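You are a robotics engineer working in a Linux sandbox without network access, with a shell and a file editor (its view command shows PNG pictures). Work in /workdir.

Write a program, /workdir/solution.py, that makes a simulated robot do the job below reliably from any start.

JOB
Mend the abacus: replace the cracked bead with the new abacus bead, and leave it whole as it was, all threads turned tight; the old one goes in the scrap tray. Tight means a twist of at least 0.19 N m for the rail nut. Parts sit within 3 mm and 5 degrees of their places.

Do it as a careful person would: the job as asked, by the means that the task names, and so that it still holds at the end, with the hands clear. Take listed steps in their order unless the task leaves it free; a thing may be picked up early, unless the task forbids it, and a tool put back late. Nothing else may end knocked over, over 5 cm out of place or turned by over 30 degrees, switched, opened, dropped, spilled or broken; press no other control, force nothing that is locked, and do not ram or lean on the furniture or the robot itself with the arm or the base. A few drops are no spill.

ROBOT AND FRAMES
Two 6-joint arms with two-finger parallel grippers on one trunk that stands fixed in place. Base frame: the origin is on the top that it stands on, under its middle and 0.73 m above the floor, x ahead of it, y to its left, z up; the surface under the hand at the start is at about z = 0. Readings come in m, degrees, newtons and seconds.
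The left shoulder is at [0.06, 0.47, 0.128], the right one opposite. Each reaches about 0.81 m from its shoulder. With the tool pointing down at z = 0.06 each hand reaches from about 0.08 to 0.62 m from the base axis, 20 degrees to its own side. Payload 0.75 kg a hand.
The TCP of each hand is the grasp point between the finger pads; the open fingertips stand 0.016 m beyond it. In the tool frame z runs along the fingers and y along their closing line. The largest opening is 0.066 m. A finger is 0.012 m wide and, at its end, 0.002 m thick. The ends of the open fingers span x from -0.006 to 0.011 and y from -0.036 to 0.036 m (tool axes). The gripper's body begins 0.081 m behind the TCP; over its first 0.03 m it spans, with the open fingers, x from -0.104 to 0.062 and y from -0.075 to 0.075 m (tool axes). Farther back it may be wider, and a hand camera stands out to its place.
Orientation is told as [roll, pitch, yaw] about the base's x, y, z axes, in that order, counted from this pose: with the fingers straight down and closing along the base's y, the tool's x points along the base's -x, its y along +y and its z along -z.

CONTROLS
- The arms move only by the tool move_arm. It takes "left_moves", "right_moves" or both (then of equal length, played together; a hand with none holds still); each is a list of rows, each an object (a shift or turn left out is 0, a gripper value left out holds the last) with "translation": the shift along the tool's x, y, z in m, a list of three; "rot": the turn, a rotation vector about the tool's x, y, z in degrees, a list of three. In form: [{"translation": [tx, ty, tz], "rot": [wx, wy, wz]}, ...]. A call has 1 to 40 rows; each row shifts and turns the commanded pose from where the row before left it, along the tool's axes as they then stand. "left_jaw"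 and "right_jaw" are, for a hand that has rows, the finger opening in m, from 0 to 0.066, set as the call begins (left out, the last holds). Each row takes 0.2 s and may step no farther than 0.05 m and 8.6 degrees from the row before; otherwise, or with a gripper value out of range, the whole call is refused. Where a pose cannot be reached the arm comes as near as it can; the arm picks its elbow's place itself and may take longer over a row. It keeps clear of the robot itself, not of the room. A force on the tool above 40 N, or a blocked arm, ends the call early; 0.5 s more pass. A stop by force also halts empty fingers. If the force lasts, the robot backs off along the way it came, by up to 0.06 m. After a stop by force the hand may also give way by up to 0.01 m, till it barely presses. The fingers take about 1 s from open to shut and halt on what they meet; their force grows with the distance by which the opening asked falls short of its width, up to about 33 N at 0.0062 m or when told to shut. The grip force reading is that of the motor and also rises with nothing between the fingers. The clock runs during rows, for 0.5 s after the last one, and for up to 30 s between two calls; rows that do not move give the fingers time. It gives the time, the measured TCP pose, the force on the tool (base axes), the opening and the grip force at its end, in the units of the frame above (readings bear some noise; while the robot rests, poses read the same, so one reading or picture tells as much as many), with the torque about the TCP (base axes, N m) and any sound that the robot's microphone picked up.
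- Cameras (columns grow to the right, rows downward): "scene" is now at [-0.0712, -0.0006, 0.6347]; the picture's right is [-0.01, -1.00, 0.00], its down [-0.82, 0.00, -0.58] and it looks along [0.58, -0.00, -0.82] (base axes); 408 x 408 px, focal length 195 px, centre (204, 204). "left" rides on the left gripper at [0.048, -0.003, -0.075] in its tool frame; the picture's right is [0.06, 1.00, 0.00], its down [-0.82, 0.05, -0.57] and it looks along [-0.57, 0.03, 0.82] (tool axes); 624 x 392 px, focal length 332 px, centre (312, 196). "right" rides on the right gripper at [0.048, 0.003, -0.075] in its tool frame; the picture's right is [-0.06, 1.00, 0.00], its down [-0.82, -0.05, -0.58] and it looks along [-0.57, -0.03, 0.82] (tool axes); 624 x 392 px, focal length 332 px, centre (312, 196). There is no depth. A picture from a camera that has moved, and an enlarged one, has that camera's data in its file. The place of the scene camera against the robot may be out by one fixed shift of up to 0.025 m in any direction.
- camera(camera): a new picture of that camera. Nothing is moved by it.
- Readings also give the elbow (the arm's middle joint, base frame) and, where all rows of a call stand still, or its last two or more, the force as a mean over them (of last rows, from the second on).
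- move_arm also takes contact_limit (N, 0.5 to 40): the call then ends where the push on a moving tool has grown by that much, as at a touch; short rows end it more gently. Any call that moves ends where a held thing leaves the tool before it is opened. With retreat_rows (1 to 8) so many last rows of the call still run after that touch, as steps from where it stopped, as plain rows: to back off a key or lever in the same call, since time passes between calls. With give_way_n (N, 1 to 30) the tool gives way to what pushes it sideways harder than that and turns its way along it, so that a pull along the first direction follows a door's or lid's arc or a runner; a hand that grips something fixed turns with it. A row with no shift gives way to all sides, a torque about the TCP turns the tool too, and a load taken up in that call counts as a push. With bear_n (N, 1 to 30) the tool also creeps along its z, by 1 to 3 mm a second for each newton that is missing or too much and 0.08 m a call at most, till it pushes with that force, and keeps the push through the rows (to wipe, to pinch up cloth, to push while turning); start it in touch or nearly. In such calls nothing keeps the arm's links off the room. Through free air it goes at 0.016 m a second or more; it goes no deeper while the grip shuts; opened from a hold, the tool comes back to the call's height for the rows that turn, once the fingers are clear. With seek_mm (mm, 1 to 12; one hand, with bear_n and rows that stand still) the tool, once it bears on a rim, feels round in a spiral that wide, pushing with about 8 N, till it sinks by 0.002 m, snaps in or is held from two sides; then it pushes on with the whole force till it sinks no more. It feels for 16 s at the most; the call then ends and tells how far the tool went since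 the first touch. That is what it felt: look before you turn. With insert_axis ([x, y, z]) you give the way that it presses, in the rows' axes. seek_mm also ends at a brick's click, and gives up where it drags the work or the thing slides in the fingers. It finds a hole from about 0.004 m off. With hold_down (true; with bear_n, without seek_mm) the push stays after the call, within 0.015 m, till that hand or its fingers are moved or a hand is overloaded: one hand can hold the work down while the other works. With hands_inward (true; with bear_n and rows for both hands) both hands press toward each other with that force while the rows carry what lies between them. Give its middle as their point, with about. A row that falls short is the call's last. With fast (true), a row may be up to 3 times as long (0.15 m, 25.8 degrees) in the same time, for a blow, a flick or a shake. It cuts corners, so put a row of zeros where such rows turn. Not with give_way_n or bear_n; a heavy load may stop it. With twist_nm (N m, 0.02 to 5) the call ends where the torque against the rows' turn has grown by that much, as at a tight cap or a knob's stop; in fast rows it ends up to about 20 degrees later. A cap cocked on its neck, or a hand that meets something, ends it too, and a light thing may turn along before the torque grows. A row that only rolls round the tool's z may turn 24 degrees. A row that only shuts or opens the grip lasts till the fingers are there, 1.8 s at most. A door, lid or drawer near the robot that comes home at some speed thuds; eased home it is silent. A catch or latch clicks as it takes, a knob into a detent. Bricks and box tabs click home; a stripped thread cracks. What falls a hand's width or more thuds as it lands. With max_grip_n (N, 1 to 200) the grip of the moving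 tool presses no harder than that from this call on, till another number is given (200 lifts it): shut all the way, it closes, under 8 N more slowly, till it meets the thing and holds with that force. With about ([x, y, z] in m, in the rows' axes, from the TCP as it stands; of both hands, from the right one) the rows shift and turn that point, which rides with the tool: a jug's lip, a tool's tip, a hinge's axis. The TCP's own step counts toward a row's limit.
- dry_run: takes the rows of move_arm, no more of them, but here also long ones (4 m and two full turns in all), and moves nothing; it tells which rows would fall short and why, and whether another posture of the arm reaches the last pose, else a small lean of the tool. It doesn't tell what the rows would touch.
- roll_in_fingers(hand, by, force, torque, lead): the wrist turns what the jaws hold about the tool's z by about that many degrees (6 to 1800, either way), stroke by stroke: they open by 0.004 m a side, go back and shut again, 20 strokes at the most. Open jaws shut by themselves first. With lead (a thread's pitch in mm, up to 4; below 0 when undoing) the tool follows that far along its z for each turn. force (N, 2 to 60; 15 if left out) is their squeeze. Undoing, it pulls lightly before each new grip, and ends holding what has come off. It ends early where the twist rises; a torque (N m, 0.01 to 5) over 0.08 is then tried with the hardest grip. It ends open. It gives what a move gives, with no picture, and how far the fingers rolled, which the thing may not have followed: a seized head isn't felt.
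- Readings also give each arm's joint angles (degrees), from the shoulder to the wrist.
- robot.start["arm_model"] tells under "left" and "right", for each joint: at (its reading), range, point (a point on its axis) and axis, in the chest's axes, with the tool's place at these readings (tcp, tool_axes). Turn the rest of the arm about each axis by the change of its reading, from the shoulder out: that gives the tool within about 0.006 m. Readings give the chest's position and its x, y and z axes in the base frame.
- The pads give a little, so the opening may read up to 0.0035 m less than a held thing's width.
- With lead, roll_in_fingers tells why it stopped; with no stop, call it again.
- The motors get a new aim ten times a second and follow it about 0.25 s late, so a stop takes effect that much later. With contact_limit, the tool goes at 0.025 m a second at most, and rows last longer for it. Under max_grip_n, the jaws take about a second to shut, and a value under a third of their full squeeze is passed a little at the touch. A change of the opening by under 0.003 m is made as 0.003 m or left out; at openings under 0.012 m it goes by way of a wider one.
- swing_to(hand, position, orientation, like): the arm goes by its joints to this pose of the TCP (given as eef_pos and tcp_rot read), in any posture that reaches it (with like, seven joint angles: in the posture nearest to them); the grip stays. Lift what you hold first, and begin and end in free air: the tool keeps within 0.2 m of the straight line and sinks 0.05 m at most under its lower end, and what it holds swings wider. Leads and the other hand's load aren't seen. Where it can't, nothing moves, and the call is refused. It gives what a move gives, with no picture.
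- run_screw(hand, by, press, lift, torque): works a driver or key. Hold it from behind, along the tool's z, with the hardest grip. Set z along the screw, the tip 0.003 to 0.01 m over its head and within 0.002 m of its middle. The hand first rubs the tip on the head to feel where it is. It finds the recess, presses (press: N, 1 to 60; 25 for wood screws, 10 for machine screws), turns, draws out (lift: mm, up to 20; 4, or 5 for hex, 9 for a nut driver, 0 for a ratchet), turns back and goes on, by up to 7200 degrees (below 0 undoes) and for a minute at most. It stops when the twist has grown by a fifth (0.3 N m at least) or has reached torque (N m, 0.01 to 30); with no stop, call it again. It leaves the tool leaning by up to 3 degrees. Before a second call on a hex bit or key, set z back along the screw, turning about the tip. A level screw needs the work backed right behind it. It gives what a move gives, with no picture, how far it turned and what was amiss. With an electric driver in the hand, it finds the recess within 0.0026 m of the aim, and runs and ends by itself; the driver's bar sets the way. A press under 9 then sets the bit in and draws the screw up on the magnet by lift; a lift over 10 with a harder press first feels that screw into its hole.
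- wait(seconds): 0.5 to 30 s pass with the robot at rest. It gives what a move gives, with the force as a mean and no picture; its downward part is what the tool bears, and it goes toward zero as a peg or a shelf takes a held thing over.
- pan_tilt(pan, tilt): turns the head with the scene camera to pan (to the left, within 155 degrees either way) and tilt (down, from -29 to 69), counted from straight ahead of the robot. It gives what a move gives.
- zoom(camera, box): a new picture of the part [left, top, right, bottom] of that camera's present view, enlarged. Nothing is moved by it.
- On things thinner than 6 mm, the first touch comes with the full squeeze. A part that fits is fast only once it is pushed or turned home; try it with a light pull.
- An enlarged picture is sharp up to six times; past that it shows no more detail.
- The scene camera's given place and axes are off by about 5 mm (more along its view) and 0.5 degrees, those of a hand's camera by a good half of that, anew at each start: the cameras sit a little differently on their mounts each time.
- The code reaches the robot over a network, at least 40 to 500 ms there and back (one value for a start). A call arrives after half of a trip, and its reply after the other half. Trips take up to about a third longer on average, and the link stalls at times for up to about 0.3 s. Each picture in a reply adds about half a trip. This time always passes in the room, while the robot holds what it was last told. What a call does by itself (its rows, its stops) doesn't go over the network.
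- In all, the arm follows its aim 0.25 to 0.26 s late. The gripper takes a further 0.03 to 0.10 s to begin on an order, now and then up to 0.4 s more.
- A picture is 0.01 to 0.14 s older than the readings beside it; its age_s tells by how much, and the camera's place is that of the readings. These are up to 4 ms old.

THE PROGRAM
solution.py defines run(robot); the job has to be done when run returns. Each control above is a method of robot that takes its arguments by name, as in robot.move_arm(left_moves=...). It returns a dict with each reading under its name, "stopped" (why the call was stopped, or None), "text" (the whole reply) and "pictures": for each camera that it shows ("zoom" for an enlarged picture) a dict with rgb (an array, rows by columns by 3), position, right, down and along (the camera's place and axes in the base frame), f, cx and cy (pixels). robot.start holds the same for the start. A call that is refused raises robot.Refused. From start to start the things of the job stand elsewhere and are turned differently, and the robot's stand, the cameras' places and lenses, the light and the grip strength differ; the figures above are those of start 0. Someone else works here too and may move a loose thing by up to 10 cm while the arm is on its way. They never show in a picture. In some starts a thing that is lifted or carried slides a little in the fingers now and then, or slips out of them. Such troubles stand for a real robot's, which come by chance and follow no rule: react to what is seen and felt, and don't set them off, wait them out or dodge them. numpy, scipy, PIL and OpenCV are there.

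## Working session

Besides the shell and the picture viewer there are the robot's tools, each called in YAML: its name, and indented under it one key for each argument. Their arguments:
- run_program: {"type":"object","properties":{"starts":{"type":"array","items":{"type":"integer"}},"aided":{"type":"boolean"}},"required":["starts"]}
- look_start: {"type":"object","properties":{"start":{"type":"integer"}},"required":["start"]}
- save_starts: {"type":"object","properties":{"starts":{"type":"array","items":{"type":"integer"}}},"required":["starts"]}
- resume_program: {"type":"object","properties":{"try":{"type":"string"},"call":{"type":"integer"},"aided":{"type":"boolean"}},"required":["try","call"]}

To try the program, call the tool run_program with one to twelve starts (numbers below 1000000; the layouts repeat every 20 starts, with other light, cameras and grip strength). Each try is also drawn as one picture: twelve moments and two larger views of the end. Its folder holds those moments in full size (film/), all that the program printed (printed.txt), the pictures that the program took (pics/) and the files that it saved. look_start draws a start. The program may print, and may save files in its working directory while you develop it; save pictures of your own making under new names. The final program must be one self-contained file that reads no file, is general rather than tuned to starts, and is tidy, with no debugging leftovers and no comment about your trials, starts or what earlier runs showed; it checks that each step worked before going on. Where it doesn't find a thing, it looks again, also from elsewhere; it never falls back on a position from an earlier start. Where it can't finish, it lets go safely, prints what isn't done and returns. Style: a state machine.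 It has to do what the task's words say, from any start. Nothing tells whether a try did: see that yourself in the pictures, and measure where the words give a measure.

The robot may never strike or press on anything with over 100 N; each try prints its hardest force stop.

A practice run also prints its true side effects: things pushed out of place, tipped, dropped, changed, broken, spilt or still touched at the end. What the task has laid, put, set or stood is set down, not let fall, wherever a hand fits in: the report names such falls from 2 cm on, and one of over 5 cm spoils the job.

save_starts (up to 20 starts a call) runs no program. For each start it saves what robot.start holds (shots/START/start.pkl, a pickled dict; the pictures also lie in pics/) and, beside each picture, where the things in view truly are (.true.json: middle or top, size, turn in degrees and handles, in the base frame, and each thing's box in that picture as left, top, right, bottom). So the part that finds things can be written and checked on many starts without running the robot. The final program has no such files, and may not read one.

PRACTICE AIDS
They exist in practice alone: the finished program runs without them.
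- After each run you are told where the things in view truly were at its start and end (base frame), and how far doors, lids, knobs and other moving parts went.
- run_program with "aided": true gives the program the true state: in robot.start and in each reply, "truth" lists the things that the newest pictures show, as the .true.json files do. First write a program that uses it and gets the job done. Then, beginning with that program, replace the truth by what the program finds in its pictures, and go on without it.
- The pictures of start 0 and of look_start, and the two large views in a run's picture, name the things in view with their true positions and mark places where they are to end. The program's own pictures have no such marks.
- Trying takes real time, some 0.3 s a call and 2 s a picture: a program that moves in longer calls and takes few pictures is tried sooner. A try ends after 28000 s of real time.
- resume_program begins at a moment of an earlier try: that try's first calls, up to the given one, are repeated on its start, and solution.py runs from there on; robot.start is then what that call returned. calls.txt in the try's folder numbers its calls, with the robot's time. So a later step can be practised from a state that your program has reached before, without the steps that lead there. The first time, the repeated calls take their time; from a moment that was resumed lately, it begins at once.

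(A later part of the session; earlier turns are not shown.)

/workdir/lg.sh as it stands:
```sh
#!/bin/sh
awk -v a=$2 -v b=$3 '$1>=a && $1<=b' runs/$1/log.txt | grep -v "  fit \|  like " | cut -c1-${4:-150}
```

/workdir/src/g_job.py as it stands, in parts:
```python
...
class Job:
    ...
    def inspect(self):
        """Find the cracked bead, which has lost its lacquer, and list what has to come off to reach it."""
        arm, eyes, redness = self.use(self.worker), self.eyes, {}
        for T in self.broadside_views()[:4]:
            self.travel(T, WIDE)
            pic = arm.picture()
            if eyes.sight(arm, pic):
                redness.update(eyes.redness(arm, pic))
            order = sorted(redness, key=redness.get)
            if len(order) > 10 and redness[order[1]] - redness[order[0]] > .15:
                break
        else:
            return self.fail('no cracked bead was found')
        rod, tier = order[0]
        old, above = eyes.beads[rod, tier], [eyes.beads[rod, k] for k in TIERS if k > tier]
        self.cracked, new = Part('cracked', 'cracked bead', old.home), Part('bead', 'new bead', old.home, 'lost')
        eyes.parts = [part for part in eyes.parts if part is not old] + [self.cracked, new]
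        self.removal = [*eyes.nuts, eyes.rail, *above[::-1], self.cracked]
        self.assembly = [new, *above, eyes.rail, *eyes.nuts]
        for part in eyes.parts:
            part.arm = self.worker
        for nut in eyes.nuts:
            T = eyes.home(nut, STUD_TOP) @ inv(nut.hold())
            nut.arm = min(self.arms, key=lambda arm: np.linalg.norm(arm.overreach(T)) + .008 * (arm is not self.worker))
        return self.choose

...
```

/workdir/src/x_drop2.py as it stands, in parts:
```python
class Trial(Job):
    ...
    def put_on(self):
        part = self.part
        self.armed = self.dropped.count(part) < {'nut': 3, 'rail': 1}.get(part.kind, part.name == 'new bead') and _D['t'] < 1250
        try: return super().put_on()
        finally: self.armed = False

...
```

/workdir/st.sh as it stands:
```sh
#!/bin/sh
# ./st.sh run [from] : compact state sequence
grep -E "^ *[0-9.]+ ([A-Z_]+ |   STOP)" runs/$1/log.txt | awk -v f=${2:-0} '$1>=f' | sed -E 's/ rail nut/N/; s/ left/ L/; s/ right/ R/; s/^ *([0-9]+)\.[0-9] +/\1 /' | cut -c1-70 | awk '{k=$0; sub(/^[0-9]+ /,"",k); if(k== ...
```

```bash
cd /workdir && cat src/x_dry.py; grep -l "dry" runs/*/printed.txt runs/*/calls.txt 2>/dev/null | head; for f in $(grep -l "dry_run" runs/*/calls.txt | head -3); do d=$(dirname $f); echo $d; head -c 2500 $d/printed.txt; done
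```

```text
def run(robot):
    job = Job(robot); arm = job.arms[0]; arm.set_aim(); other = job.arms[1]; other.set_aim()
    other.follow(other.route(job.rest_pose(other), .32)); arm.follow(arm.route(job.rest_pose(arm), .32))
    out = open('dry.txt', 'w'); now = arm.chain.forward(arm.aim)[0]
    for pitch in (0, .7):
        for y in (.25, .2, .15, .1, .05, 0, -.05):
            line = ''
            for x in (-.02, .02, .05, .08, .1, .12, .14, .16, .18, .2):
                T = grasp_pose((0, 0, 0), 0, pitch); w = arm.chain.wrist_at(T); T = pose((x - w[0], y - w[1], .03)) @ T
                d = gap(inv(now) @ T, np.eye(4))
                try: r = robot.dry_run(left_moves=[{'translation': d[:3].tolist(), 'rot': np.degrees(d[3:]).tolist()}])['text']
                except robot.Refused as e: r = 'REFUSED ' + str(e)
                out.write('%s %s %s az %.0f %s\n' % (pitch, x, y, np.degrees(arm.chain.azimuth(np.array([x, y, 0]))), r.replace('\n', ' | ')[:500]))
runs/003_start0/calls.txt
runs/007_start0/calls.txt
runs/008_start0/calls.txt
runs/008_start14/calls.txt
runs/008_start4/calls.txt
runs/009_start3/calls.txt
runs/010_start3/calls.txt
runs/014_start0/calls.txt
runs/016_start3/calls.txt
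runs/003_start0
zero 1.3 [0.3061, 0.177, 0.2592] [0.7, 0.7, -0.2] [0.9, -1.8, 0.5] [-0.01, 0.03, -0.01] [49.9, 5.6, 0.0, 77.2, 0.1, 98.3, 49.7] None
zero 2.3 [0.3061, 0.177, 0.2592] [0.7, 0.7, -0.2] [-0.1, -0.8, 1.1] [0.0, 0.0, -0.01] [49.9, 5.6, 0.0, 77.2, 0.1, 98.3, 49.7] None
zero 3.1 [0.306, 0.1771, 0.2591] [0.7, 0.7, -0.2] [1.8, -2.2, 0.7] [0.04, 0.02, 0.0] [49.9, 5.6, 0.0, 77.2, 0.1, 98.3, 49.7] None
step0 1 4.0 [0.306, 0.1771, 0.2591] [0.7, 0.7, -0.2] [1.0, -0.8, 0.2] [0.0, 0.02, -0.03] [49.9, 5.5, 0.0, 77.2, 0.1, 98.2, 49.7] None
step0 1 4.9 [0.306, 0.177, 0.2591] [0.7, 0.7, -0.2] [0.9, -0.7, 0.6] [0.01, 0.01, -0.04] [49.9, 5.5, 0.0, 77.2, 0.1, 98.2, 49.7] None
step0 1 5.7 [0.3052, 0.1767, 0.2589] [0.7, 0.7, -0.2] [1.8, -2.2, 1.2] [0.0, 0.03, -0.03] [50.1, 5.5, 0.0, 77.2, 0.1, 98.2, 49.9] None
step0 1 6.6 [0.3041, 0.1767, 0.2577] [0.9, 0.8, -0.2] [2.9, -2.5, 2.3] [0.02, 0.05, -0.04] [50.2, 5.5, 0.0, 77.5, 0.1, 98.2, 50.0] None
step0 1 7.5 [0.3038, 0.1767, 0.257] [1.0, 0.9, -0.1] [2.7, -2.8, 2.1] [0.02, 0.04, -0.01] [50.2, 5.5, 0.0, 77.6, 0.1, 98.2, 50.0] None
step0 1 8.3 [0.3024, 0.1767, 0.257] [1.0, 0.9, -0.2] [3.4, -3.8, 2.0] [0.01, 0.03, 0.0] [50.4, 5.4, 0.0, 77.8, 0.1, 98.2, 50.2] None
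step0 1 9.2 [0.3022, 0.1769, 0.2564] [1.0, 0.9, -0.1] [2.9, -4.4, 1.6] [0.04, 0.03, -0.03] [50.4, 5.3, 0.0, 78.0, 0.1, 98.0, 50.2] None
step0 1 10.1 [0.3007, 0.1769, 0.2563] [1.0, 0.9, -0.1] [2.8, -2.5, 0.9] [0.0, 0.0, -0.05] [50.6, 5.2, 0.0, 78.2, 0.1, 98.0, 50.4] None
step0 -1 10.9 [0.3006, 0.177, 0.2563] [1.0, 0.9, -0.2] [2.3, -3.0, 1.3] [0.01, 0.02, -0.04] [50.6, 5.1, 0.0, 78.3, 0.1, 98.0, 50.4] None
step0 -1 11.8 [0.3005, 0.177, 0.2563] [1.0, 0.9, -0.2] [1.0, -1.5, 0.3] [0.03, 0.02, 0.01] [50.6, 5.1, 0.0, 78.3, 0.1, 98.0, 50.4] None
step0 -1 12.6 [0.3005, 0.1771, 0.2563] [1.0, 0.9, -0.2] [1.0, -0.2, 0.2] [0.0, -0.02, 0.01] [50.6, 5.1, 0.0, 78.3, 0.1, 98.0, 50.4] None
step0 -1 13.5 [0.3005, 0.1771, 0.2564] [1.0, 0.9, -0.2] [0.4, 0.5, -0.3] [-0.03, 0.0, 0.0] [50.6, 5.1, 0.0, 78.3, 0.1, 98.0, 50.4] None
step0 -1 14.4 [0.3006, 0.1771, 0.2565] [1.0, 0.9, -0.2] [-0.1, 0.4, -0.5] [-0.06, -0.01, 0.04] [50.6, 5.1, 0.0, 78.3, 0.1, 98.0, 50.3] None
step0 -1 15.2 [0.3013, 0.1775, 0.2565] [1.0, 0.9, -0.2] [-1.2, 2.0, -1.3] [-0.01, -0.04, 0.05] [50.4, 5.1, 0.0, 78.2, 0.1, 98.1, 50.2] None
step0 -1 16.1 [0.3016, 0.1776, 0.2574] [1.0, 0.9, -0.2] [-1.8, 3.4, -2.9] [-0.02, -0.03, 0.01] [50.4, 5.1, 0.0, 78.1, 0.1, 98.1, 50.2] None
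step0 -1 17.0 [0.3027, 0.1781, 0.2581] [0.9, 0.8, -0.2] [-2.8,runs/007_start0
go True 0.8s [ 1.  -0.6 -6.9] [ 0.1  0.6 -0.7] [-0.13  0.25 -0.09]
sight 0.89 342 [-4.78 -0.12  2.05] [-2.72  3.09  2.86]
go True 0.8s [-0.57 -0.9  -3.79] [ 0.74 -1.02 -1.7 ] [-0.29  0.24  0.51]
sight 0.91 435 [0.79 0.77 1.16] [-0.07  0.02  0.1 ]
go True 0.9s [-0.49  0.5  -3.24] [-0.76  0.89 -0.41] [ 0.45  0.08 -0.09]
sight 0.87 313 [-0.32  0.21 -0.  ] [0.03 0.07 0.05]
[ 1.45  0.84 -0.51 -4.09  0.37 -1.88 -0.18 -0.19]
every row is in reach
left hand would fall short: row 1 (row 1: the arm is stretched; short by 0.354 m and 0.0 degrees; no clear posture reaches the last pose from here)
go True 0.9s [-0.88  0.19 -2.53] [0.14 0.45 0.22] [ 0.09 -0.17  0.06]
sight 0.85 241 [ 0.02  0.02 -0.33] [0.05 0.09 0.12]
go True 0.0s [-0.03 -0.47  0.05] [-0.03 -0.47  0.05] [-0.26 -0.13  0.07]
sight 0.86 243 [ 0.06 -0.21  0.02] [0.01 0.05 0.08]
time_s: 16.4
left_eef_pos: [0.3341, 0.1949, 0.1838]
left_tcp_rot: [-3.9, -1.1, -53.4]
left_force: [0.3, 0.6, 0.6]
left_mean force: [1.17, -0.47, 0.81]
left_moment: [0.02, 0.01, -0.04]
left_width: 0.0238
left_gripper_force: 33.3
left_joint angles: [43.0, 5.7, 0.0, 91.5, 4.1, 82.5, -10.9]
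sight 0.88 195 [ 0.24 -0.19 -0.27] [0.06 0.08 0.07]
miss [-0.03 -0.28  0.2  -2.39 -0.35  1.85]
time_s: 82.5
left_eef_pos: [0.3339, 0.1931, 0.1863]
left_tcp_rot: [-3.7, -1.7, -55.3]
left_force: [0.5, -0.5, -0.4]
left_mean force: [0.81, -0.74, 0.43]
left_moment: [0.05, 0.03, 0.02]
left_width: 0.038
left_gripper_force: 0.0
left_joint angles: [43.3, 5.6, 0.0, 91.1, 4.0, 82.5, -12.6]
fingers rolled: -720.0
strokes: 6
{'stopped': None, 'time_s': 82.5, 'head pan, tilt': [-0.4, 54.7], 'fingers rolled': -720.0, 'strokes': 6, 'pictures': {}}
sight 0.77 147 [-0.4  -0.    0.17] [ 0.07 -0.03  0.16]
miss [ 0.16  1.48 -2.35  2.63  5.95 35.61]
[]
time_s: 150.7
left_eef_pos: [0.3327, 0.1949, 0.1851]
left_tcp_rot: [-3.7, -2.0, -57.1]
left_force: [-0.1, -0.2, 0.5]
left_mean force: [0.8, -0.93, 0.55]
left_moment: [0.02, 0.0, 0.03]
left_width: 0.036
left_gripper_force: 0.0
left_joint angles: [43.1, 5.1, 0.0, 92.1, 4.1, 81.9, -14.6]
fingers rolled: -720.0
strokes: 6
{'stopped': None, 'time_s': 150.7, 'head pan, tilt': [-0.4, 54.7], 'fingers rolled': -720.0, 'strokes': 6, 'pictures': {}}
sight 0.73 139 [0.1  0.31 0.03] [-0.13  0.03  0.08]
miss [ 1.26 -0.2  -1.03  5.38  7.62 68.89]
[]
time_s: 216.4
left_eef_pos: [0.335, 0.1941, 0.1853]
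left_tcp_rot: [-3.3, -2.3, -58.4]
left_force: [0.1, -0.9, 0.2]
left_mean force: [0.63, -0.48, 0.63]
left_moment: [-0.01, -0.01, 0.03]
left_wiruns/008_start0
sight  all 0.91 351 | 0.88 58 [-3.83 -0.59 -0.81] | 0.92 291 [0.06 0.97 0.38] play [-0.07  0.03 -0.22]
sight  | 0.97 121 [-0.58  2.44 -0.83] | 0.88 299 [0.97 0.12 0.17] play [-0.04 -0.03 -0.44]
side 1 left lean 0.0
sight  | 1.00 57 [-1.96  1.69 -2.02] | 0.92 196 [ 0.4  -0.24  0.1 ] play [-0.01 -0.1  -0.58]
go None True 2.7s [-0.11  0.78 -2.7 ] [-0.65 -0.01 -0.59] [0.01 0.62 0.29]
sight  | 0.97 59 [-1.54  1.3  -1.62] | 0.76 170 [ 0.53 -0.44  0.04] play [ 0.02 -0.2  -0.71]
go None True 0.8s [ 0.39  0.25 -3.03] [-0.9   0.27 -1.36] [-0.11 -0.01 -0.15]
every row is in reach
every row is in reach
0 t 26.8 None turned 299 w 0.0229 M [0.06, -0.03, -0.09] [-0.96  1.12  0.22] []
1 t 35.2 None turned 299 w 0.0223 M [0.02, 0.04, -0.07] [-0.59  4.36  1.24] []
go None True 0.0s [-0.32 -1.3  -1.62] [-0.32 -1.3  -1.62] [0.27 0.2  0.16]
2 t 44.5 None turned 299 w 0.0226 M [0.07, -0.02, -0.06] [ 0.91 -1.37 -1.79] []
3 t 53.3 None turned 299 w 0.0241 M [0.03, 0.0, -0.08] [ 1.31 -1.58 -1.63] []
go None True 0.0s [ 1.14 -0.69 -0.89] [ 1.14 -0.69 -0.89] [0.06 0.15 0.34]
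4 t 63.1 None turned 299 w 0.0244 M [0.09, 0.16, -0.04] [-0.92 -1.54 -0.78] []
5 t 71.5 None turned 299 w 0.0226 M [0.09, 0.09, -0.05] [-0.59  0.71 -0.91] []
go None True 0.9s [ 0.07 -1.01  2.01] [ 0.86 -0.74  0.05] [-0.08 -0.43  0.08]
6 t 81.8 None turned 299 w 0.0241 M [-0.01, 0.07, -0.03] [-0.05 -1.34 -0.24] []
7 t 90.3 None turned 299 w 0.0241 M [0.05, 0.03, -0.03] [ 0.25 -0.53 -0.29] []
  pull 2.8038804987350616 [0.3, 0.9, -1.9] None
  nut 0.89 74 [ -0.05  95.77 172.48]
go None True 0.0s [ 0.12 -0.12 -1.34] [ 0.12 -0.12 -1.34] [0.27 0.22 0.09]
8 t 101.9 None turned 300 w 0.0229 M [0.02, -0.01, -0.01] [ 0.92  0.27 -0.09] []
  pull 2.495047030463826 [-0.3, 0.6, -2.7] None
  nut 0.96 79 [ -0.51  96.24 171.32]
9 t 112.7 None turned 299 w 0.0244 M [0.0, -0.04, 0.05] [ 1.24 -1.28 -0.95] []
  pull 6.89583841749436 [0.2, -0.3, -1.5] None
  nut 0.87 74 [ -1.41  96.42 177.41]
  pull2 11.426173134900186 [-2.5, 2.3, -1.8]
go None True 1.8s [-1.08  0.79 -3.9 ] [-1.27  1.62 -0.35] [0.49 0.06 0.2 ]
sight stud | 1.00 92 [ 0.28  1.7  -1.06] | 0.83 152 [ 0.81 -0.56  0.27] play [ 0.13 -0.51 -0.31]
side -1 left lean 3.7500000000000244
sight  all 0.88 140 | 0.85 11 [-1.12 -0.04 -0.89] | 0.88 127 [-0.79  0.23 -0.22] play [ 0.08 -0.34 -0.91]
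go None True 1.8s [ 0.92  0.14 -3.12] [-0.54  0.82  0.76] [0.08 0.46 0.06]
sight  | 1.00 19 [-1.98 -0.42 -1.46] | 0.87 156 [-0.17  0.05 -0.05] play [ 0.09 -0.33 -0.89]
go None True 1.7s [ 1.0
```

```bash
cd /workdir && ls runs/*/dry.txt; f=$(ls runs/*/dry.txt | tail -1); awk '{k=$1" y="$3; s=($0 ~ /every row/)?"ok":"--"; r[k]=r[k]" "$2":"$5 s} END{for(k in r) print k, r[k]}' $f | sort; grep -v "every row" $f | cut -d' ' -f6- | sed -E 's/[0-9]+\.[0-9]+/N/g' | sort | uniq -c | cut -c1-260; grep -v "every row" $f | sed -n '1,6p;30,36p' | cut -c1-220
```

```text
runs/016_start3/dry.txt
0 y=-0.05  -0.02:-99-- 0.02:-94-- 0.05:-91-- 0.08:-88-- 0.1:-86-- 0.12:-83-- 0.14:-81-- 0.16:-79-- 0.18:-77-- 0.2:-75ok
0 y=0  -0.02:-100-- 0.02:-95-- 0.05:-91-- 0.08:-88-- 0.1:-85-- 0.12:-83-- 0.14:-80-- 0.16:-78-- 0.18:-76ok 0.2:-73ok
0 y=0.05  -0.02:-101-- 0.02:-95-- 0.05:-91-- 0.08:-87-- 0.1:-85-- 0.12:-82-- 0.14:-79-- 0.16:-77ok 0.18:-74ok 0.2:-72ok
0 y=0.1  -0.02:-102-- 0.02:-96-- 0.05:-92-- 0.08:-87-- 0.1:-84-- 0.12:-81-- 0.14:-78-- 0.16:-75ok 0.18:-72ok 0.2:-69ok
0 y=0.15  -0.02:-104-- 0.02:-97-- 0.05:-92-- 0.08:-86-- 0.1:-83-- 0.12:-79-- 0.14:-76ok 0.16:-73ok 0.18:-69ok 0.2:-66ok
0 y=0.2  -0.02:-107-- 0.02:-98-- 0.05:-92-- 0.08:-86-- 0.1:-82-- 0.12:-77-- 0.14:-73ok 0.16:-70ok 0.18:-66ok 0.2:-63ok
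0 y=0.25  -0.02:-110-- 0.02:-100-- 0.05:-93-- 0.08:-85-- 0.1:-80-- 0.12:-75ok 0.14:-70ok 0.16:-66ok 0.18:-61ok 0.2:-58ok
0.7 y=-0.05  -0.02:-99-- 0.02:-94-- 0.05:-91-- 0.08:-88-- 0.1:-86-- 0.12:-83-- 0.14:-81-- 0.16:-79-- 0.18:-77-- 0.2:-75ok
0.7 y=0  -0.02:-100-- 0.02:-95-- 0.05:-91-- 0.08:-88-- 0.1:-85-- 0.12:-83-- 0.14:-80-- 0.16:-78-- 0.18:-76ok 0.2:-73ok
0.7 y=0.05  -0.02:-101-- 0.02:-95-- 0.05:-91-- 0.08:-87-- 0.1:-85-- 0.12:-82-- 0.14:-79-- 0.16:-77ok 0.18:-74ok 0.2:-72ok
0.7 y=0.1  -0.02:-102-- 0.02:-96-- 0.05:-92-- 0.08:-87-- 0.1:-84-- 0.12:-81-- 0.14:-78-- 0.16:-75ok 0.18:-72ok 0.2:-69ok
0.7 y=0.15  -0.02:-104-- 0.02:-97-- 0.05:-92-- 0.08:-86-- 0.1:-83-- 0.12:-79-- 0.14:-76ok 0.16:-73ok 0.18:-69ok 0.2:-66ok
0.7 y=0.2  -0.02:-107-- 0.02:-98-- 0.05:-92-- 0.08:-86-- 0.1:-82-- 0.12:-77-- 0.14:-73ok 0.16:-70ok 0.18:-66ok 0.2:-63ok
0.7 y=0.25  -0.02:-110-- 0.02:-100-- 0.05:-93-- 0.08:-85-- 0.1:-80-- 0.12:-75ok 0.14:-70ok 0.16:-66ok 0.18:-61ok 0.2:-58ok
     35 left hand would fall short: row 1 (row 1: the arm would meet the robot's body; short by N m and N degrees; no clear posture reaches the last pose from here)
     26 left hand would fall short: row 1 (row 1: the arm would meet the robot's body; short by N m and N degrees; no clear posture reaches the last pose from here; it does with the tool turned by [-N, N, -N] degrees about the base axes)
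     26 left hand would fall short: row 1 (row 1: the arm would meet the robot's body; short by N m and N degrees; no clear posture reaches the last pose from here; it does with the tool turned by [-N, N, N] degrees about the base axes)
      9 left hand would fall short: row 1 (row 1: the arm would meet the robot's body; short by N m and N degrees; no clear posture reaches the last pose from here; it does with the tool turned by [N, N, N] degrees about the base axes)
0 -0.02 0.25 az -110 left hand would fall short: row 1 (row 1: the arm would meet the robot's body; short by 0.187 m and 8.0 degrees; no clear posture reaches the last pose from here)
0 0.02 0.25 az -100 left hand would fall short: row 1 (row 1: the arm would meet the robot's body; short by 0.142 m and 6.0 degrees; no clear posture reaches the last pose from here; it does with the tool turned by [0.0,
0 0.05 0.25 az -93 left hand would fall short: row 1 (row 1: the arm would meet the robot's body; short by 0.103 m and 4.0 degrees; no clear posture reaches the last pose from here; it does with the tool turned by [-21.0
0 0.08 0.25 az -85 left hand would fall short: row 1 (row 1: the arm would meet the robot's body; short by 0.061 m and 3.0 degrees; no clear posture reaches the last pose from here; it does with the tool turned by [-11.0
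0 0.1 0.25 az -80 left hand would fall short: row 1 (row 1: the arm would meet the robot's body; short by 0.024 m and 1.0 degrees; no clear posture reaches the last pose from here; it does with the tool turned by [-15.0,
0 -0.02 0.2 az -107 left hand would fall short: row 1 (row 1: the arm would meet the robot's body; short by 0.206 m and 8.0 degrees; no clear posture reaches the last pose from here)
0 0.12 0.05 az -82 left hand would fall short: row 1 (row 1: the arm would meet the robot's body; short by 0.089 m and 3.0 degrees; no clear posture reaches the last pose from here; it does with the tool turned by [-11.0
0 0.14 0.05 az -79 left hand would fall short: row 1 (row 1: the arm would meet the robot's body; short by 0.046 m and 2.0 degrees; no clear posture reaches the last pose from here; it does with the tool turned by [-11.0
0 -0.02 0 az -100 left hand would fall short: row 1 (row 1: the arm would meet the robot's body; short by 0.303 m and 9.0 degrees; no clear posture reaches the last pose from here)
0 0.02 0 az -95 left hand would fall short: row 1 (row 1: the arm would meet the robot's body; short by 0.261 m and 8.0 degrees; no clear posture reaches the last pose from here)
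0 0.05 0 az -91 left hand would fall short: row 1 (row 1: the arm would meet the robot's body; short by 0.226 m and 7.0 degrees; no clear posture reaches the last pose from here)
0 0.08 0 az -88 left hand would fall short: row 1 (row 1: the arm would meet the robot's body; short by 0.184 m and 6.0 degrees; no clear posture reaches the last pose from here; it does with the tool turned by [0.0, 30.
0 0.1 0 az -85 left hand would fall short: row 1 (row 1: the arm would meet the robot's body; short by 0.153 m and 5.0 degrees; no clear posture reaches the last pose from here; it does with the tool turned by [-21.0, 21
```

View /workdir/runs/022_start88/film.png

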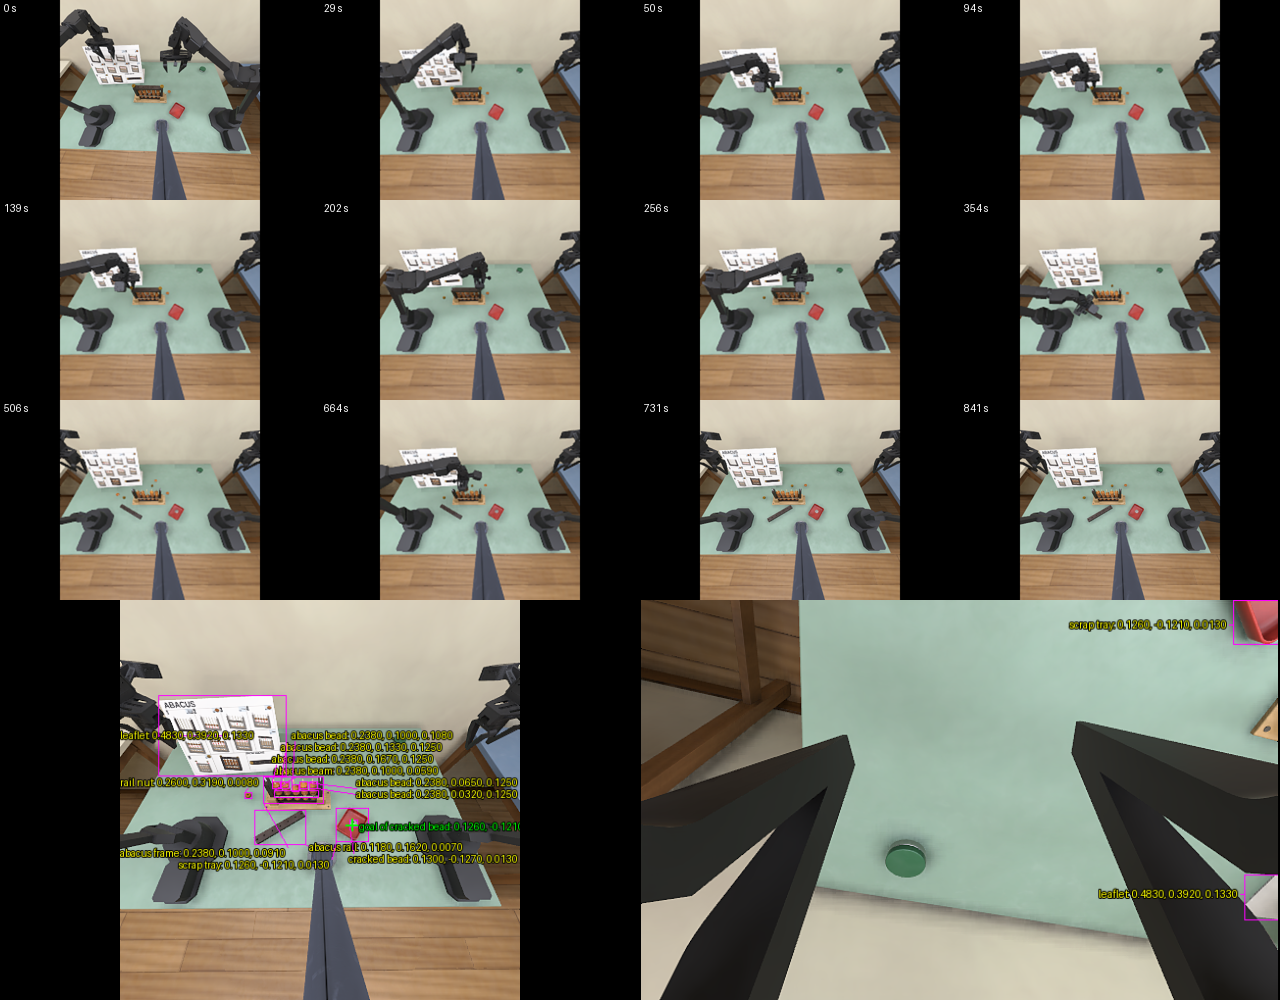

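```bash
cd /workdir && grep -h "STOP" runs/022_*/log.txt | cut -c1-150; for s in 80 81 84 87 92 93; do echo "== $s"; ./st.sh 022_start$s | sed -E 's/(PICK_UP|SET_DOWN|PUT_ON|TAKE_OFF|SEARCH|RECOVER|UNSCREW|LIFT_NUT|SCREW_ON|TIGHTEN)/\L\1/g; s/new bead/new/g; s/cracked bead/cr/g; s/ [0-9]+ [0-9]+ \[[^|]*\|/ |/g' | cut -c1-2600; done
```

```text
 295.7    STOP stopped in row 19 (left hand): the held thing left the tool; the commanded pose is now the measured one w 0.0
 446.7    STOP stopped in row 7 (right hand): the held thing left the tool; the commanded pose is now the measured one w 0.0
 886.5    STOP stopped in row 5 (left hand): the held thing left the tool; the commanded pose is now the measured one w 0.0
 172.5    STOP stopped in row 2 (left hand): the held thing left the tool; the commanded pose is now the measured one w 0.0
 196.8    STOP stopped in row 8 (left hand): the held thing left the tool; the commanded pose is now the measured one w 0.0008
 715.4    STOP stopped in row 6 (left hand): the held thing left the tool; the commanded pose is now the measured one w 0.0
1379.6    STOP stopped in row 6 (left hand): the held thing left the tool; the commanded pose is now the measured one w 0.0076
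 279.3    STOP stopped in row 9 (right hand): the held thing left the tool; the commanded pose is now the measured one w 0.0
 865.7    STOP stopped in row 6 (left hand): the held thing left the tool; the commanded pose is now the measured one w 0.0
 922.5    STOP stopped in row 12 (left hand): the held thing left the tool; the commanded pose is now the measured one w 0.0
== 80
| 0 SURVEY   | 9 INSPECT   | 26 search new L | 29 unscrew nearN L | 134 lift_nut nearN L | 138 set_down nearN L | 148 unscrew farN L | 284 lift_nut farN L | 290 set_down farN L | 295 STOP stopped in row 19 (left hand): the held thing L the tool; the | 295 recover farN L | 301 search farN L | 304 take_off rail L | 315 set_down rail L | 326 take_off bead L | 343 set_down bead L | 353 take_off bead L | 367 set_down bead L | 381 take_off cr L | 404 SCRAP cr L | 404 set_down cr L | 416 pick_up cr L | 443 SCRAP cr R | 446 STOP stopped in row 7 (right hand): the held thing L the tool; the | 446 recover cr R | 452 search cr R | 454 pick_up cr R | 472 SCRAP cr R | 485 pick_up new R | 504 put_on new L | 508 DROP new | 512 recover new L | 518 search new L | 522 pick_up new L | 522 LOOK_CLOSER new L | 522 MAKE_ROOM new L | 522 search new L | 525 pick_up new L | 525 LOOK_CLOSER new L | 525 MAKE_ROOM new L | 525 search new L | 528 pick_up new L | 528 LOOK_CLOSER new L | 528 MAKE_ROOM new L | 528 search new L | 530 pick_up new L | 530 LOOK_CLOSER new L | 530 MAKE_ROOM new L | 530 search new L | 533 pick_up new L | 533 LOOK_CLOSER new L | 533 MAKE_ROOM new L | 533 search new L | 536 pick_up new L | 536 LOOK_CLOSER new L | 536 MAKE_ROOM new L | 536 search new L | 539 pick_up new L | 539 LOOK_CLOSER new L | 539 MAKE_ROOM new L | 539 search new L | 541 pick_up new L | 541 LOOK_CLOSER new L | 541 MAKE_ROOM new L | 541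 search new L | 544 pick_up new L | 544 LOOK_CLOSER new L | 544 MAKE_ROOM new L | 544 search new L | 547 pick_up new L | 547 LOOK_CLOSER new L | 547 MAKE_ROOM new L | 547 search new L | 549 pick_up new L | 549 LOOK_CLOSER new L | 549 MAKE_ROOM new L | 549 search new L | 552 pick_up new L | 552 LOOK_CLOSER new L | 552 MAKE_ROOM new L | 552 search new L | 555 pick_up new L | 555 LOOK_CLOSER new L | 555 MAKE_ROOM new L | 555 search new L | 557 pick_up new L | 557 LOOK_CLOSER new L | 557 MAKE_ROOM new L | 557 search new L | 560 pick_up new L | 560 LOOK_CLOSER new L | 560 MAKE_ROOM new L | 560 FAIL there were too many attempts with the new ('lost', array | 560 pick_up bead L | 581 put_on bead L | 603 pick_up bead L | 617 put_on bead L | 635 pick_up rail L | 648 put_on rail L | 652 DROP rail | 655 recover rail L | 661 search rail L | 676 pick_up rail L | 691 set_down rail L | 703 pick_up rail L | 714 put_on rail L | 736 pick_up nearN L | 749 put_on nearN L | 754 DROP nearN | 756 recover nearN L | 763 search nearN L | 764 pick_up nearN L | 781 put_on nearN L | 787 DROP nearN | 789 recover nearN L | 796 search nearN L | 797 pick_up nearN L (x2) | 821 set_down nearN L |
== 81
| 0 SURVEY   | 9 INSPECT   | 24 search new L | 27 unscrew nearN L | 136 lift_nut nearN L | 141 set_down nearN L | 150 unscrew farN L | 268 lift_nut farN L | 279 set_down farN L | 288 take_off rail L | 301 set_down rail L | 311 take_off bead L | 328 set_down bead L | 338 take_off bead L | 353 set_down bead L | 362 take_off cr L | 376 SCRAP cr L | 376 set_down cr L | 388 pick_up cr L | 415 SCRAP cr R | 427 pick_up new R | 445 put_on new L | 448 DROP new | 451 recover new L | 456 search new L | 464 pick_up new L | 482 put_on new L | 501 pick_up bead L | 515 put_on bead L | 534 pick_up bead L | 545 put_on bead L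 | 561 pick_up rail L | 574 put_on rail L | 577 DROP rail | 579 recover rail L | 585 search rail L | 586 pick_up rail L | 598 put_on rail L | 618 pick_up nearN L | 630 put_on nearN L | 635 DROP nearN | 637 recover nearN L | 643 search nearN L | 644 pick_up nearN L | 663 set_down nearN L | 672 pick_up nearN L | 685 put_on nearN L | 692 DROP nearN | 694 recover nearN L | 700 search nearN L | 702 pick_up nearN L | 722 set_down nearN L | 731 pick_up nearN L | 747 put_on nearN L | 753 DROP nearN | 756 recover nearN L | 761 search nearN L | 763 pick_up nearN L (x2) | 796 set_down nearN L | 811 pick_up nearN L | 825 set_down nearN L | 836 pick_up nearN L | 855 put_on nearN L | 872 screw_on nearN L | 938 tighten nearN L | 972 pick_up farN L | 985 put_on farN L | 988 DROP farN | 990 recover farN L | 996 search farN L | 998 pick_up farN L | 1011 put_on farN L | 1014 DROP farN | 1017 recover farN L | 1023 search farN L | 1024 pick_up farN L | 1036 set_down farN L | 1045 pick_up farN L | 1057 put_on farN L | 1061 DROP farN | 1064 recover farN L | 1069 search farN L | 1079 pick_up farN L | 1096 set_down farN L | 1106 pick_up farN L | 1120 put_on farN L | 1137 screw_on farN L | 1210 tighten farN L | 1257 CHECK  L | 1264 FINISH  L | 1267 REPORT  L 
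== 84
| 0 SURVEY   | 9 INSPECT   | 22 search new L | 26 unscrew nearN L | 129 lift_nut nearN L | 133 set_down nearN L | 142 unscrew farN L | 248 lift_nut farN R | 252 set_down farN R | 262 take_off rail R | 284 set_down rail L | 294 take_off bead L | 311 set_down bead L | 321 take_off bead L | 338 set_down bead L | 348 take_off cr L | 363 SCRAP cr L | 363 set_down cr L | 375 pick_up cr L | 386 search cr R | 392 pick_up cr R | 405 SCRAP cr R | 418 pick_up new R | 439 set_down new L | 451 pick_up new L | 464 put_on new L | 469 DROP new | 472 recover new L | 477 search new L | 482 pick_up new L | 482 LOOK_CLOSER new L | 482 MAKE_ROOM new L | 482 search new L | 484 pick_up new L | 484 LOOK_CLOSER new L | 484 MAKE_ROOM new L | 484 search new L | 487 pick_up new L | 487 LOOK_CLOSER new L | 487 MAKE_ROOM new L | 487 search new L | 489 pick_up new L | 489 LOOK_CLOSER new L | 489 MAKE_ROOM new L | 489 search new L | 492 pick_up new L | 492 LOOK_CLOSER new L | 492 MAKE_ROOM new L | 492 search new L | 494 pick_up new L | 494 LOOK_CLOSER new L | 494 MAKE_ROOM new L | 494 search new L | 497 pick_up new L | 497 LOOK_CLOSER new L | 497 MAKE_ROOM new L | 497 search new L | 499 pick_up new L | 499 LOOK_CLOSER new L | 499 MAKE_ROOM new L | 499 search new L | 512 pick_up new L (x2) | 534 set_down new L | 549 pick_up new L | 560 put_on new L | 579 pick_up bead L | 591 put_on bead L | 608 pick_up bead L | 619 put_on bead L | 635 pick_up rail L | 646 put_on rail L | 649 DROP rail | 652 recover rail L | 657 search rail L | 671 pick_up rail L | 686 set_down rail L | 698 pick_up rail L | 709 put_on rail L | 733 pick_up nearN L | 746 put_on nearN L | 751 DROP nearN | 754 recover nearN L | 760 search nearN L | 762 pick_up nearN L (x7) | 850 put_on nearN L | 854 DROP nearN | 857 recover nearN L | 862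 search nearN L | 864 pick_up nearN L (x4) | 910 set_down nearN L | 919 pick_up nearN L | 933 put_on nearN L | 939 DROP nearN | 942 recover nearN L | 947 search nearN L | 950 pick_up nearN L (x2) | 976 set_down nearN L | 988 pick_up nearN L | 1000 put_on nearN L | 1017 screw_on nearN L | 1082 tighten nearN L | 1126 pick_up farN L | 1143 put_on farN R | 1147 DROP farN | 1150 recover farN R | 1155 search farN R | 1157 pick_up farN R | 1172 put_on farN R | 1177 DROP farN | 1180 recover farN R | 1186 search farN R | 1187 pick_up farN R | 1205 set_down farN R | 1214 pick_up farN R | 1232 put_on farN R | 1236 DROP farN | 1238 recover farN R | 1244 search farN R | 1350 recover farN L | 1360 search farN L | 1475 FAIL the farN was not found within reach ('lost', array([272.36,  | 1475 CHECK  R | 1482 
== 87
| 0 SURVEY   | 8 INSPECT   | 24 search new L | 28 unscrew nearN L | 134 lift_nut nearN L | 138 set_down nearN L | 148 unscrew farN L | 285 lift_nut farN L | 290 set_down farN L | 301 take_off rail L | 315 set_down rail L | 325 take_off bead L | 341 set_down bead L | 351 take_off bead L | 366 set_down bead L | 376 take_off cr L | 393 SCRAP cr L | 409 pick_up new L | 439 set_down new R | 451 pick_up new R | 471 set_down new L | 484 pick_up new L | 494 put_on new L | 498 DROP new | 501 recover new L | 507 search new L | 535 pick_up new R | 558 set_down new L | 576 pick_up new L | 589 put_on new L | 608 pick_up bead L | 620 put_on bead L | 636 pick_up bead L | 652 put_on bead L | 668 pick_up rail L | 680 put_on rail L | 682 DROP rail | 685 recover rail L | 691 search rail L | 692 pick_up rail L | 703 put_on rail L | 723 pick_up nearN L | 736 put_on nearN L | 743 DROP nearN | 746 recover nearN L | 752 search nearN L | 754 pick_up nearN L (x2) | 774 set_down nearN L | 788 pick_up nearN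 L | 802 set_down nearN L | 816 pick_up nearN L | 832 put_on nearN L | 839 DROP nearN | 841 recover nearN L | 847 search nearN L | 851 pick_up nearN L (x2) | 882 set_down nearN L | 891 pick_up nearN L | 905 set_down nearN L | 924 pick_up nearN L | 939 put_on nearN L | 946 DROP nearN | 949 recover nearN L | 954 search nearN L | 964 pick_up nearN L (x4) | 1048 set_down nearN L | 1059 pick_up nearN L | 1074 set_down nearN L | 1088 pick_up nearN L | 1110 put_on nearN L | 1124 screw_on nearN L | 1189 tighten nearN L | 1225 pick_up farN L | 1242 put_on farN L | 1247 DROP farN | 1249 recover farN L | 1256 search farN L | 1266 pick_up farN L (x2) | 1290 set_down farN L | 1303 pick_up farN L | 1317 put_on farN L | 1337 screw_on farN L | 1379 STOP stopped in row 6 (left hand): the held thing L the tool; the | 1379 recover farN L | 1385 screw_on farN L | 1464 tighten farN L | 1505 CHECK  L | 1513 FINISH  L | 1516 REPORT  L 
== 92
| 0 SURVEY   | 10 INSPECT   | 25 search new L | 30 unscrew nearN L | 132 lift_nut nearN L | 136 set_down nearN L | 145 unscrew farN L | 271 lift_nut farN R | 276 set_down farN R | 279 STOP stopped in row 9 (right hand): the held thing L the tool; the | 279 recover farN R | 285 search farN R | 287 take_off rail R | 308 set_down rail L | 318 take_off bead L | 335 set_down bead L | 345 take_off bead L | 363 set_down bead L | 373 take_off cr L | 391 SCRAP cr L | 391 set_down cr L | 403 pick_up cr L | 421 SCRAP cr R | 433 pick_up new R | 447 set_down new R | 461 pick_up new R | 479 put_on new L | 481 DROP new | 484 recover new L | 490 search new L | 494 pick_up new L | 508 set_down new L | 531 pick_up new L | 551 put_on new L | 568 pick_up bead L | 579 put_on bead L | 596 pick_up bead L | 610 put_on bead L | 629 pick_up rail L | 641 put_on rail L | 644 DROP rail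 | 647 recover rail L | 653 search rail L | 659 pick_up rail L | 673 put_on rail L | 688 pick_up nearN L | 702 put_on nearN L | 707 DROP nearN | 710 recover nearN L | 716 search nearN L | 728 pick_up nearN L | 750 set_down nearN L | 772 pick_up nearN L | 784 put_on nearN L | 787 DROP nearN | 790 recover nearN L | 796 search nearN L | 798 pick_up nearN L (x2) | 830 set_down nearN L | 848 pick_up nearN L | 863 set_down nearN L | 865 STOP stopped in row 6 (left hand): the held thing L the tool; the  | 865 recover nearN L | 871 search nearN L | 874 pick_up nearN L (x2) | 893 set_down nearN L | 904 pick_up nearN L | 918 set_down nearN L | 922 STOP stopped in row 12 (left hand): the held thing L the tool; the | 922 recover nearN L | 928 search nearN L | 930 pick_up nearN L (x2) | 955 set_down nearN L | 973 pick_up nearN L | 989 set_down nearN L | 1000 pick_up nearN L | 1017 put_on nearN L | 1024 DROP nearN | 1026 recover nearN L | 1033 search nearN L | 1049 pick_up nearN L (x2) | 1066 set_down nearN L | 1077 pick_up nearN L | 1092 set_down nearN L | 1108 pick_up nearN L | 1121 put_on nearN L (x2) | 1159 screw_on nearN L | 1221 tighten nearN L | 1267 pick_up farN L | 1278 pick_up farN R | 1295 set_down farN R | 1307 pick_up farN R | 1326 set_down farN R | 1338 pick_up farN R | 1355 put_on farN R | 1371 screw_on farN R | 1441 tighten farN R | 1489 CHECK  R | 1499 FINISH  L | 1503 REPORT  L 
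== 93
| 0 SURVEY   | 10 INSPECT   | 29 search new L | 35 unscrew nearN L | 146 lift_nut nearN L | 151 set_down nearN L | 163 unscrew farN L | 282 lift_nut farN L | 287 set_down farN L | 299 take_off rail L | 311 set_down rail L | 323 take_off bead L | 339 set_down bead L | 350 take_off bead L | 365 set_down bead L | 380 take_off cr L | 405 SCRAP cr L | 405 set_down cr L | 420 pick_up cr L | 452 SCRAP cr R | 468 pick_up new R | 492 set_down new L | 505 pick_up new L | 519 put_on new L | 524 DROP new | 527 recover new L | 534 search new L | 539 pick_up new L | 539 LOOK_CLOSER new L | 539 MAKE_ROOM new L | 539 search new L | 542 pick_up new L | 542 LOOK_CLOSER new L | 542 MAKE_ROOM new L | 542 search new L | 545 pick_up new L | 545 LOOK_CLOSER new L | 545 MAKE_ROOM new L | 545 search new L | 548 pick_up new L | 548 LOOK_CLOSER new L | 548 MAKE_ROOM new L | 548 search new L | 557 pick_up new L | 577 put_on new L | 597 pick_up bead L | 615 put_on bead L | 638 pick_up bead L | 651 put_on bead L | 670 pick_up rail L | 689 put_on rail L | 693 DROP rail | 696 recover rail L | 703 search rail L | 705 pick_up rail L | 719 put_on rail L | 743 pick_up nearN L | 756 put_on nearN L | 761 DROP nearN | 764 recover nearN L | 771 search nearN L | 784 pick_up nearN L | 804 set_down nearN L | 817 pick_up nearN L | 829 put_on nearN L | 834 DROP nearN | 837 recover nearN L | 844 search nearN L | 851 pick_up nearN L | 873 set_down nearN L | 886 pick_up nearN L | 897 put_on nearN L | 901 DROP nearN | 904 recover nearN L | 911 search nearN L | 913 pick_up nearN L | 927 put_on nearN L | 945 screw_on nearN L | 1021 tighten nearN L | 1061 pick_up farN L | 1076 put_on farN L | 1082 DROP farN | 1085 recover farN L | 1092 search farN L | 1104 pick_up farN L (x2) | 1128 set_down farN L | 1142 pick_up farN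 L | 1160 set_down farN L | 1176 pick_up farN L | 1197 put_on farN L | 1200 DROP farN | 1203 recover farN L | 1210 search farN L | 1212 pick_up farN L | 1231 set_down farN R | 1244 pick_up farN R | 1265 put_on farN L | 1281 screw_on farN L | 1344 tighten farN L | 1410 CHECK  L | 1414 FINISH  L | 1420 REPORT  L 
```

```bash
cd /workdir && grep -h "settle lag" runs/022_*/log.txt | sed -E 's/.*lag([0-9]+).*/\1/' | sort -n | uniq -c | tr '\n' ';'; echo; for s in 80 81 84 87 91 92 93; do echo "== $s"; grep -E "TIGHTEN|wring" runs/022_start$s/log.txt | awk '/TIGHTEN/{printf "\n%s %s: ", $1,$3} /wring/{printf "%s ", $3}'; echo; done
```

```text
    429 0;    321 1;     90 2;     30 3;     12 4;      6 5;      4 6;      1 7;      1 8;      2 9;      1 12;      1 35;      1 39;
== 80

996.2 near: 0.10 0.58 
1300.3 far: 0.11 0.38 
== 81

938.7 near: 0.07 0.50 
1210.5 far: 0.07 0.26 0.49 
== 84

1082.2 near: 0.08 0.13 0.52 
== 87

1189.8 near: 0.10 0.42 
1464.2 far: 0.12 0.43 
== 91

1113.0 near: 0.06 0.44 
== 92

1221.0 near: 0.12 0.13 0.46 
1441.0 far: 0.09 0.09 0.45 
== 93

1021.3 near: 0.08 0.39 
1344.6 far: 0.12 0.10 0.41 
```

```bash
cd /workdir && ./lg.sh 022_start82 120 215 130; echo; ./lg.sh 022_start87 1335 1400 130
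```

```text
 122.3     settle lag1 5.8s [ 0.81 -0.77 -1.33] -> [-0.12  0.14  0.25] [-0.25  0.12 -0.18]
 124.1     shut (9,) w 0.0243 z 184.3
 127.6     roll -289 z 184.8 J6 159 tw 0.02
 132.4     roll 289 z 184.6 J6 -129 tw -0.03
 132.4     sight True [333.27 101.17] 270.66
 132.4     stud True [-0.17 -0.19  5.04]
 132.4     settle lag0 0.0s [ 0.2 -0.1  0.9] -> [ 0.2 -0.1  0.9] [-0.08  0.17 -0.9 ]
 135.6     shut (9,) w 0.0243 z 184.2
 139.1     roll -288 z 184.8 J6 159 tw 0.05
 143.8     roll 289 z 184.7 J6 -129 tw -0.00
 143.8     sight True [333.26 101.17] 270.63
 143.8     stud True [-0.27 -0.42  4.87]
 147.2     settle lag0 3.4s [ 0.04 -1.45  0.4 ] -> [ 0.76 -0.34  0.76] [-0.24  0.04  0.02]
 149.1     shut (9,) w 0.0251 z 184.9
 152.6     roll -289 z 185.1 J6 158 tw 0.01
 157.7     roll 289 z 185.0 J6 -129 tw -0.03
 157.7     sight True [333.25 101.3 ] 270.62
 157.7     stud True [-0.34 -0.54  5.06]
 161.2     settle lag0 3.5s [ 0.18 -1.36  0.37] -> [0.82 0.31 0.72] [-0.03 -0.07 -0.26]
 163.1     shut (9,) w 0.0239 z 184.8
 165.2     roll -123 z 184.8 J6 -8 tw 0.02
 167.1     shut () w 0.0228 z 184.8
 167.1 LIFT_NUT near rail nut left
 170.0     line [332. 197. 196.] miss [ 0.82 -0.57  0.57] [-0.08 -0.09  0.03]
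 170.0     gauge True [-2.44 -0.13 -0.65] [0.   2.54 0.  ]
 170.0     on_frame (array([-96.78,  -0.63, 178.87]), array([178.87, 178.87])) belief [-95.93  -1.33 178.59]
 172.5    STOP stopped in row 2 (left hand): the held thing left the tool; the commanded pose is now the measured one w 0.0
 172.5 RECOVER near rail nut left
 178.3     line [331. 197. 241.] miss [-0.55  0.18 -1.27] [0.28 0.23 0.01]
 179.4     set_aim [0. 0. 0. 0. 0. 0.]
 179.4 SEARCH near rail nut left
 181.1    travel left [302. 198. 266.] yaw -0 lean 5 top 266 miss [-0.85  0.81  1.34]
 181.1     sight True [332.82 101.26] 270.60
 181.1     on_abacus stud [332.74 197.19 167.16]
 181.1     scan v032 tray [ 357.54 -205.64] [('new bead', array([135.9 ,  69.94]))]
 181.1 UNSCREW near rail nut left
 188.3    travel left [332. 197. 207.] yaw -179 lean 0 top 263 miss [-0.21 -0.89 -0.03]
 188.3     sight True [332.93 101.29] 270.61
 188.3     stud True [-0.14 -0.72  4.46]
 188.3     settle lag1 0.0s [-0.8  -1.61  0.13] -> [-0.8  -1.61  0.13] [-0.23  0.08  0.31]
 191.1     line [331. 197. 185.] miss [-0.05  0.97 -0.96] [ 0.2  -0.13 -0.21]
 191.1     sight True [332.91 101.18] 270.60
 191.1     stud True [-0.15 -0.48  5.05]
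 191.1     settle lag1 0.0s [ 0.18  0.16 -0.62] -> [ 0.18  0.16 -0.62] [ 0.22 -0.16 -0.2 ]
 194.3     shut (9,) w 0.0232 z 185.4
 196.8    STOP stopped in row 8 (left hand): the held thing left the tool; the commanded pose is now the measured one w 0.0008
 196.8 RECOVER near rail nut left
 202.9     line [326. 212. 217.] miss [-3.04 -1.85 -7.61] [0.85 1.01 0.19]
 204.0     set_aim [0. 0. 0. 0. 0. 0.]
 204.0 UNSCREW near rail nut left
 209.0    travel left [332. 197. 208.] yaw -179 lean 0 top 224 miss [-1.41  0.44  0.56]
 209.0     sight True [332.99 100.78] 270.59
 209.0     stud True [ 0.14 -0.48  4.62]
 211.4     settle lag0 2.4s [-2.02 -1.03 -0.04] -> [ 0.01  0.74 -0.02] [-0.27  0.07  0.02]
 212.8     line [332. 197. 185.] miss [1.63 0.   0.99] [-0.11 -0.3   0.38]
 212.8     sight True [332.83 100.72] 270.56
 212.8     stud True [ 0.17 -0.23  5.12]

1335.0     line [337.   4. 182.] miss [-0.82 -0.03 -2.28] [ 0.11  0.47 -0.01]
1335.0     gauge True [ 0.44 -0.   -2.22] [ 1.35  3.16 -0.03]
1335.0     on_frame (array([ 96.34,  -0.23, 168.51]), array([168.51, 168.51])) belief [ 96.17  -0.34 168.76]
1337.1 SCREW_ON far rail nut left
1337.1     sight True [338.92  99.89] 269.97
1337.1     stud True [ 0.1  -0.55  5.62]
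1341.2     roll -276 z 175.4 J6 155 tw 0.30
1341.2     settle lag39 0.0s [-34.67 -25.4   10.74] -> [-34.67 -25.4   10.74] [-1.05 -1.72 -2.81]
1343.3     shut (9,) w 0.0 z 179.3
1346.2     line [373.  26. 182.] miss [-0.65 -0.56  4.17] [0.08 0.21 0.1 ]
1347.2     line [374.  27. 184.] miss [-0.36 -0.03  1.85] [ 0.12  0.16 -0.  ]
1350.2     roll 279 z 184.4 J6 -122 tw -0.02
1350.2     sight True [338.82  99.64] 269.88
1350.2     stud True [-0.07  0.95  5.96]
1353.8     roll -275 z 181.7 J6 151 tw 0.13
1354.7     settle lag35 0.9s [-35.03 -22.95   4.79] -> [-29.76 -21.45  -0.01] [-1.16 -0.31  0.87]
1356.4     shut (9,) w 0.0034 z 186.1
1360.9     roll 275 z 183.1 J6 -122 tw -0.01
1360.9     sight True [338.66  99.5 ] 269.91
1360.9     stud True [0.01 0.86 5.43]
1364.8     roll -279 z 182.1 J6 156 tw 0.01
1364.8     settle lag12 0.0s [1.24 0.86 3.84] -> [1.24 0.86 3.84] [-0.24 -1.42  1.42]
1366.4     shut (9,) w 0.0248 z 182.2
1367.3     line [338.   3. 180.] miss [-0.2   0.43 -2.01] [ 0.07 -0.05  0.3 ]
1370.4     roll 275 z 180.9 J6 -118 tw -0.04
1371.4     sight True [338.33  99.51] 269.90
1371.4     stud True [-0.09  0.71  4.89]
1375.0     roll -277 z 179.7 J6 157 tw 0.11
1375.0     settle lag9 0.0s [9.25 9.19 5.69] -> [9.25 9.19 5.69] [ 1.23 -1.5   1.44]
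1376.7     shut (9,) w 0.023 z 181.7
1377.7     line [337.  -1. 180.] miss [-0.3   2.61 -0.83] [0.76 0.1  0.3 ]
1379.6    STOP stopped in row 6 (left hand): the held thing left the tool; the commanded pose is now the measured one w 0.0076
1379.6 RECOVER far rail nut left
1384.8     line [316. -12. 209.] miss [  2.58   5.81 -14.1 ] [2.42 0.59 0.15]
1385.6     set_aim [0. 0. 0. 0. 0. 0.]
1385.6 SCREW_ON far rail nut left
1391.8    travel left [338.   4. 207.] yaw 180 lean 5 top 223 miss [ 2.26 -0.87 -0.58]
1391.8     sight True [337.89  99.58] 269.91
1391.8     stud True [0.06 0.56 5.11]
1394.7     settle lag1 2.9s [ 3.13 -0.53 -0.05] -> [-1.49 -0.53  0.98] [-0.29  0.12  0.  ]
1395.9     line [338.   4. 186.] miss [0.88 0.17 0.99] [-0.07 -0.46  0.03]
1395.9     sight True [337.85  99.56] 269.94
1395.9     stud True [0.11 0.42 5.15]
1399.9     roll -276 z 177.8 J6 157 tw 0.01
```

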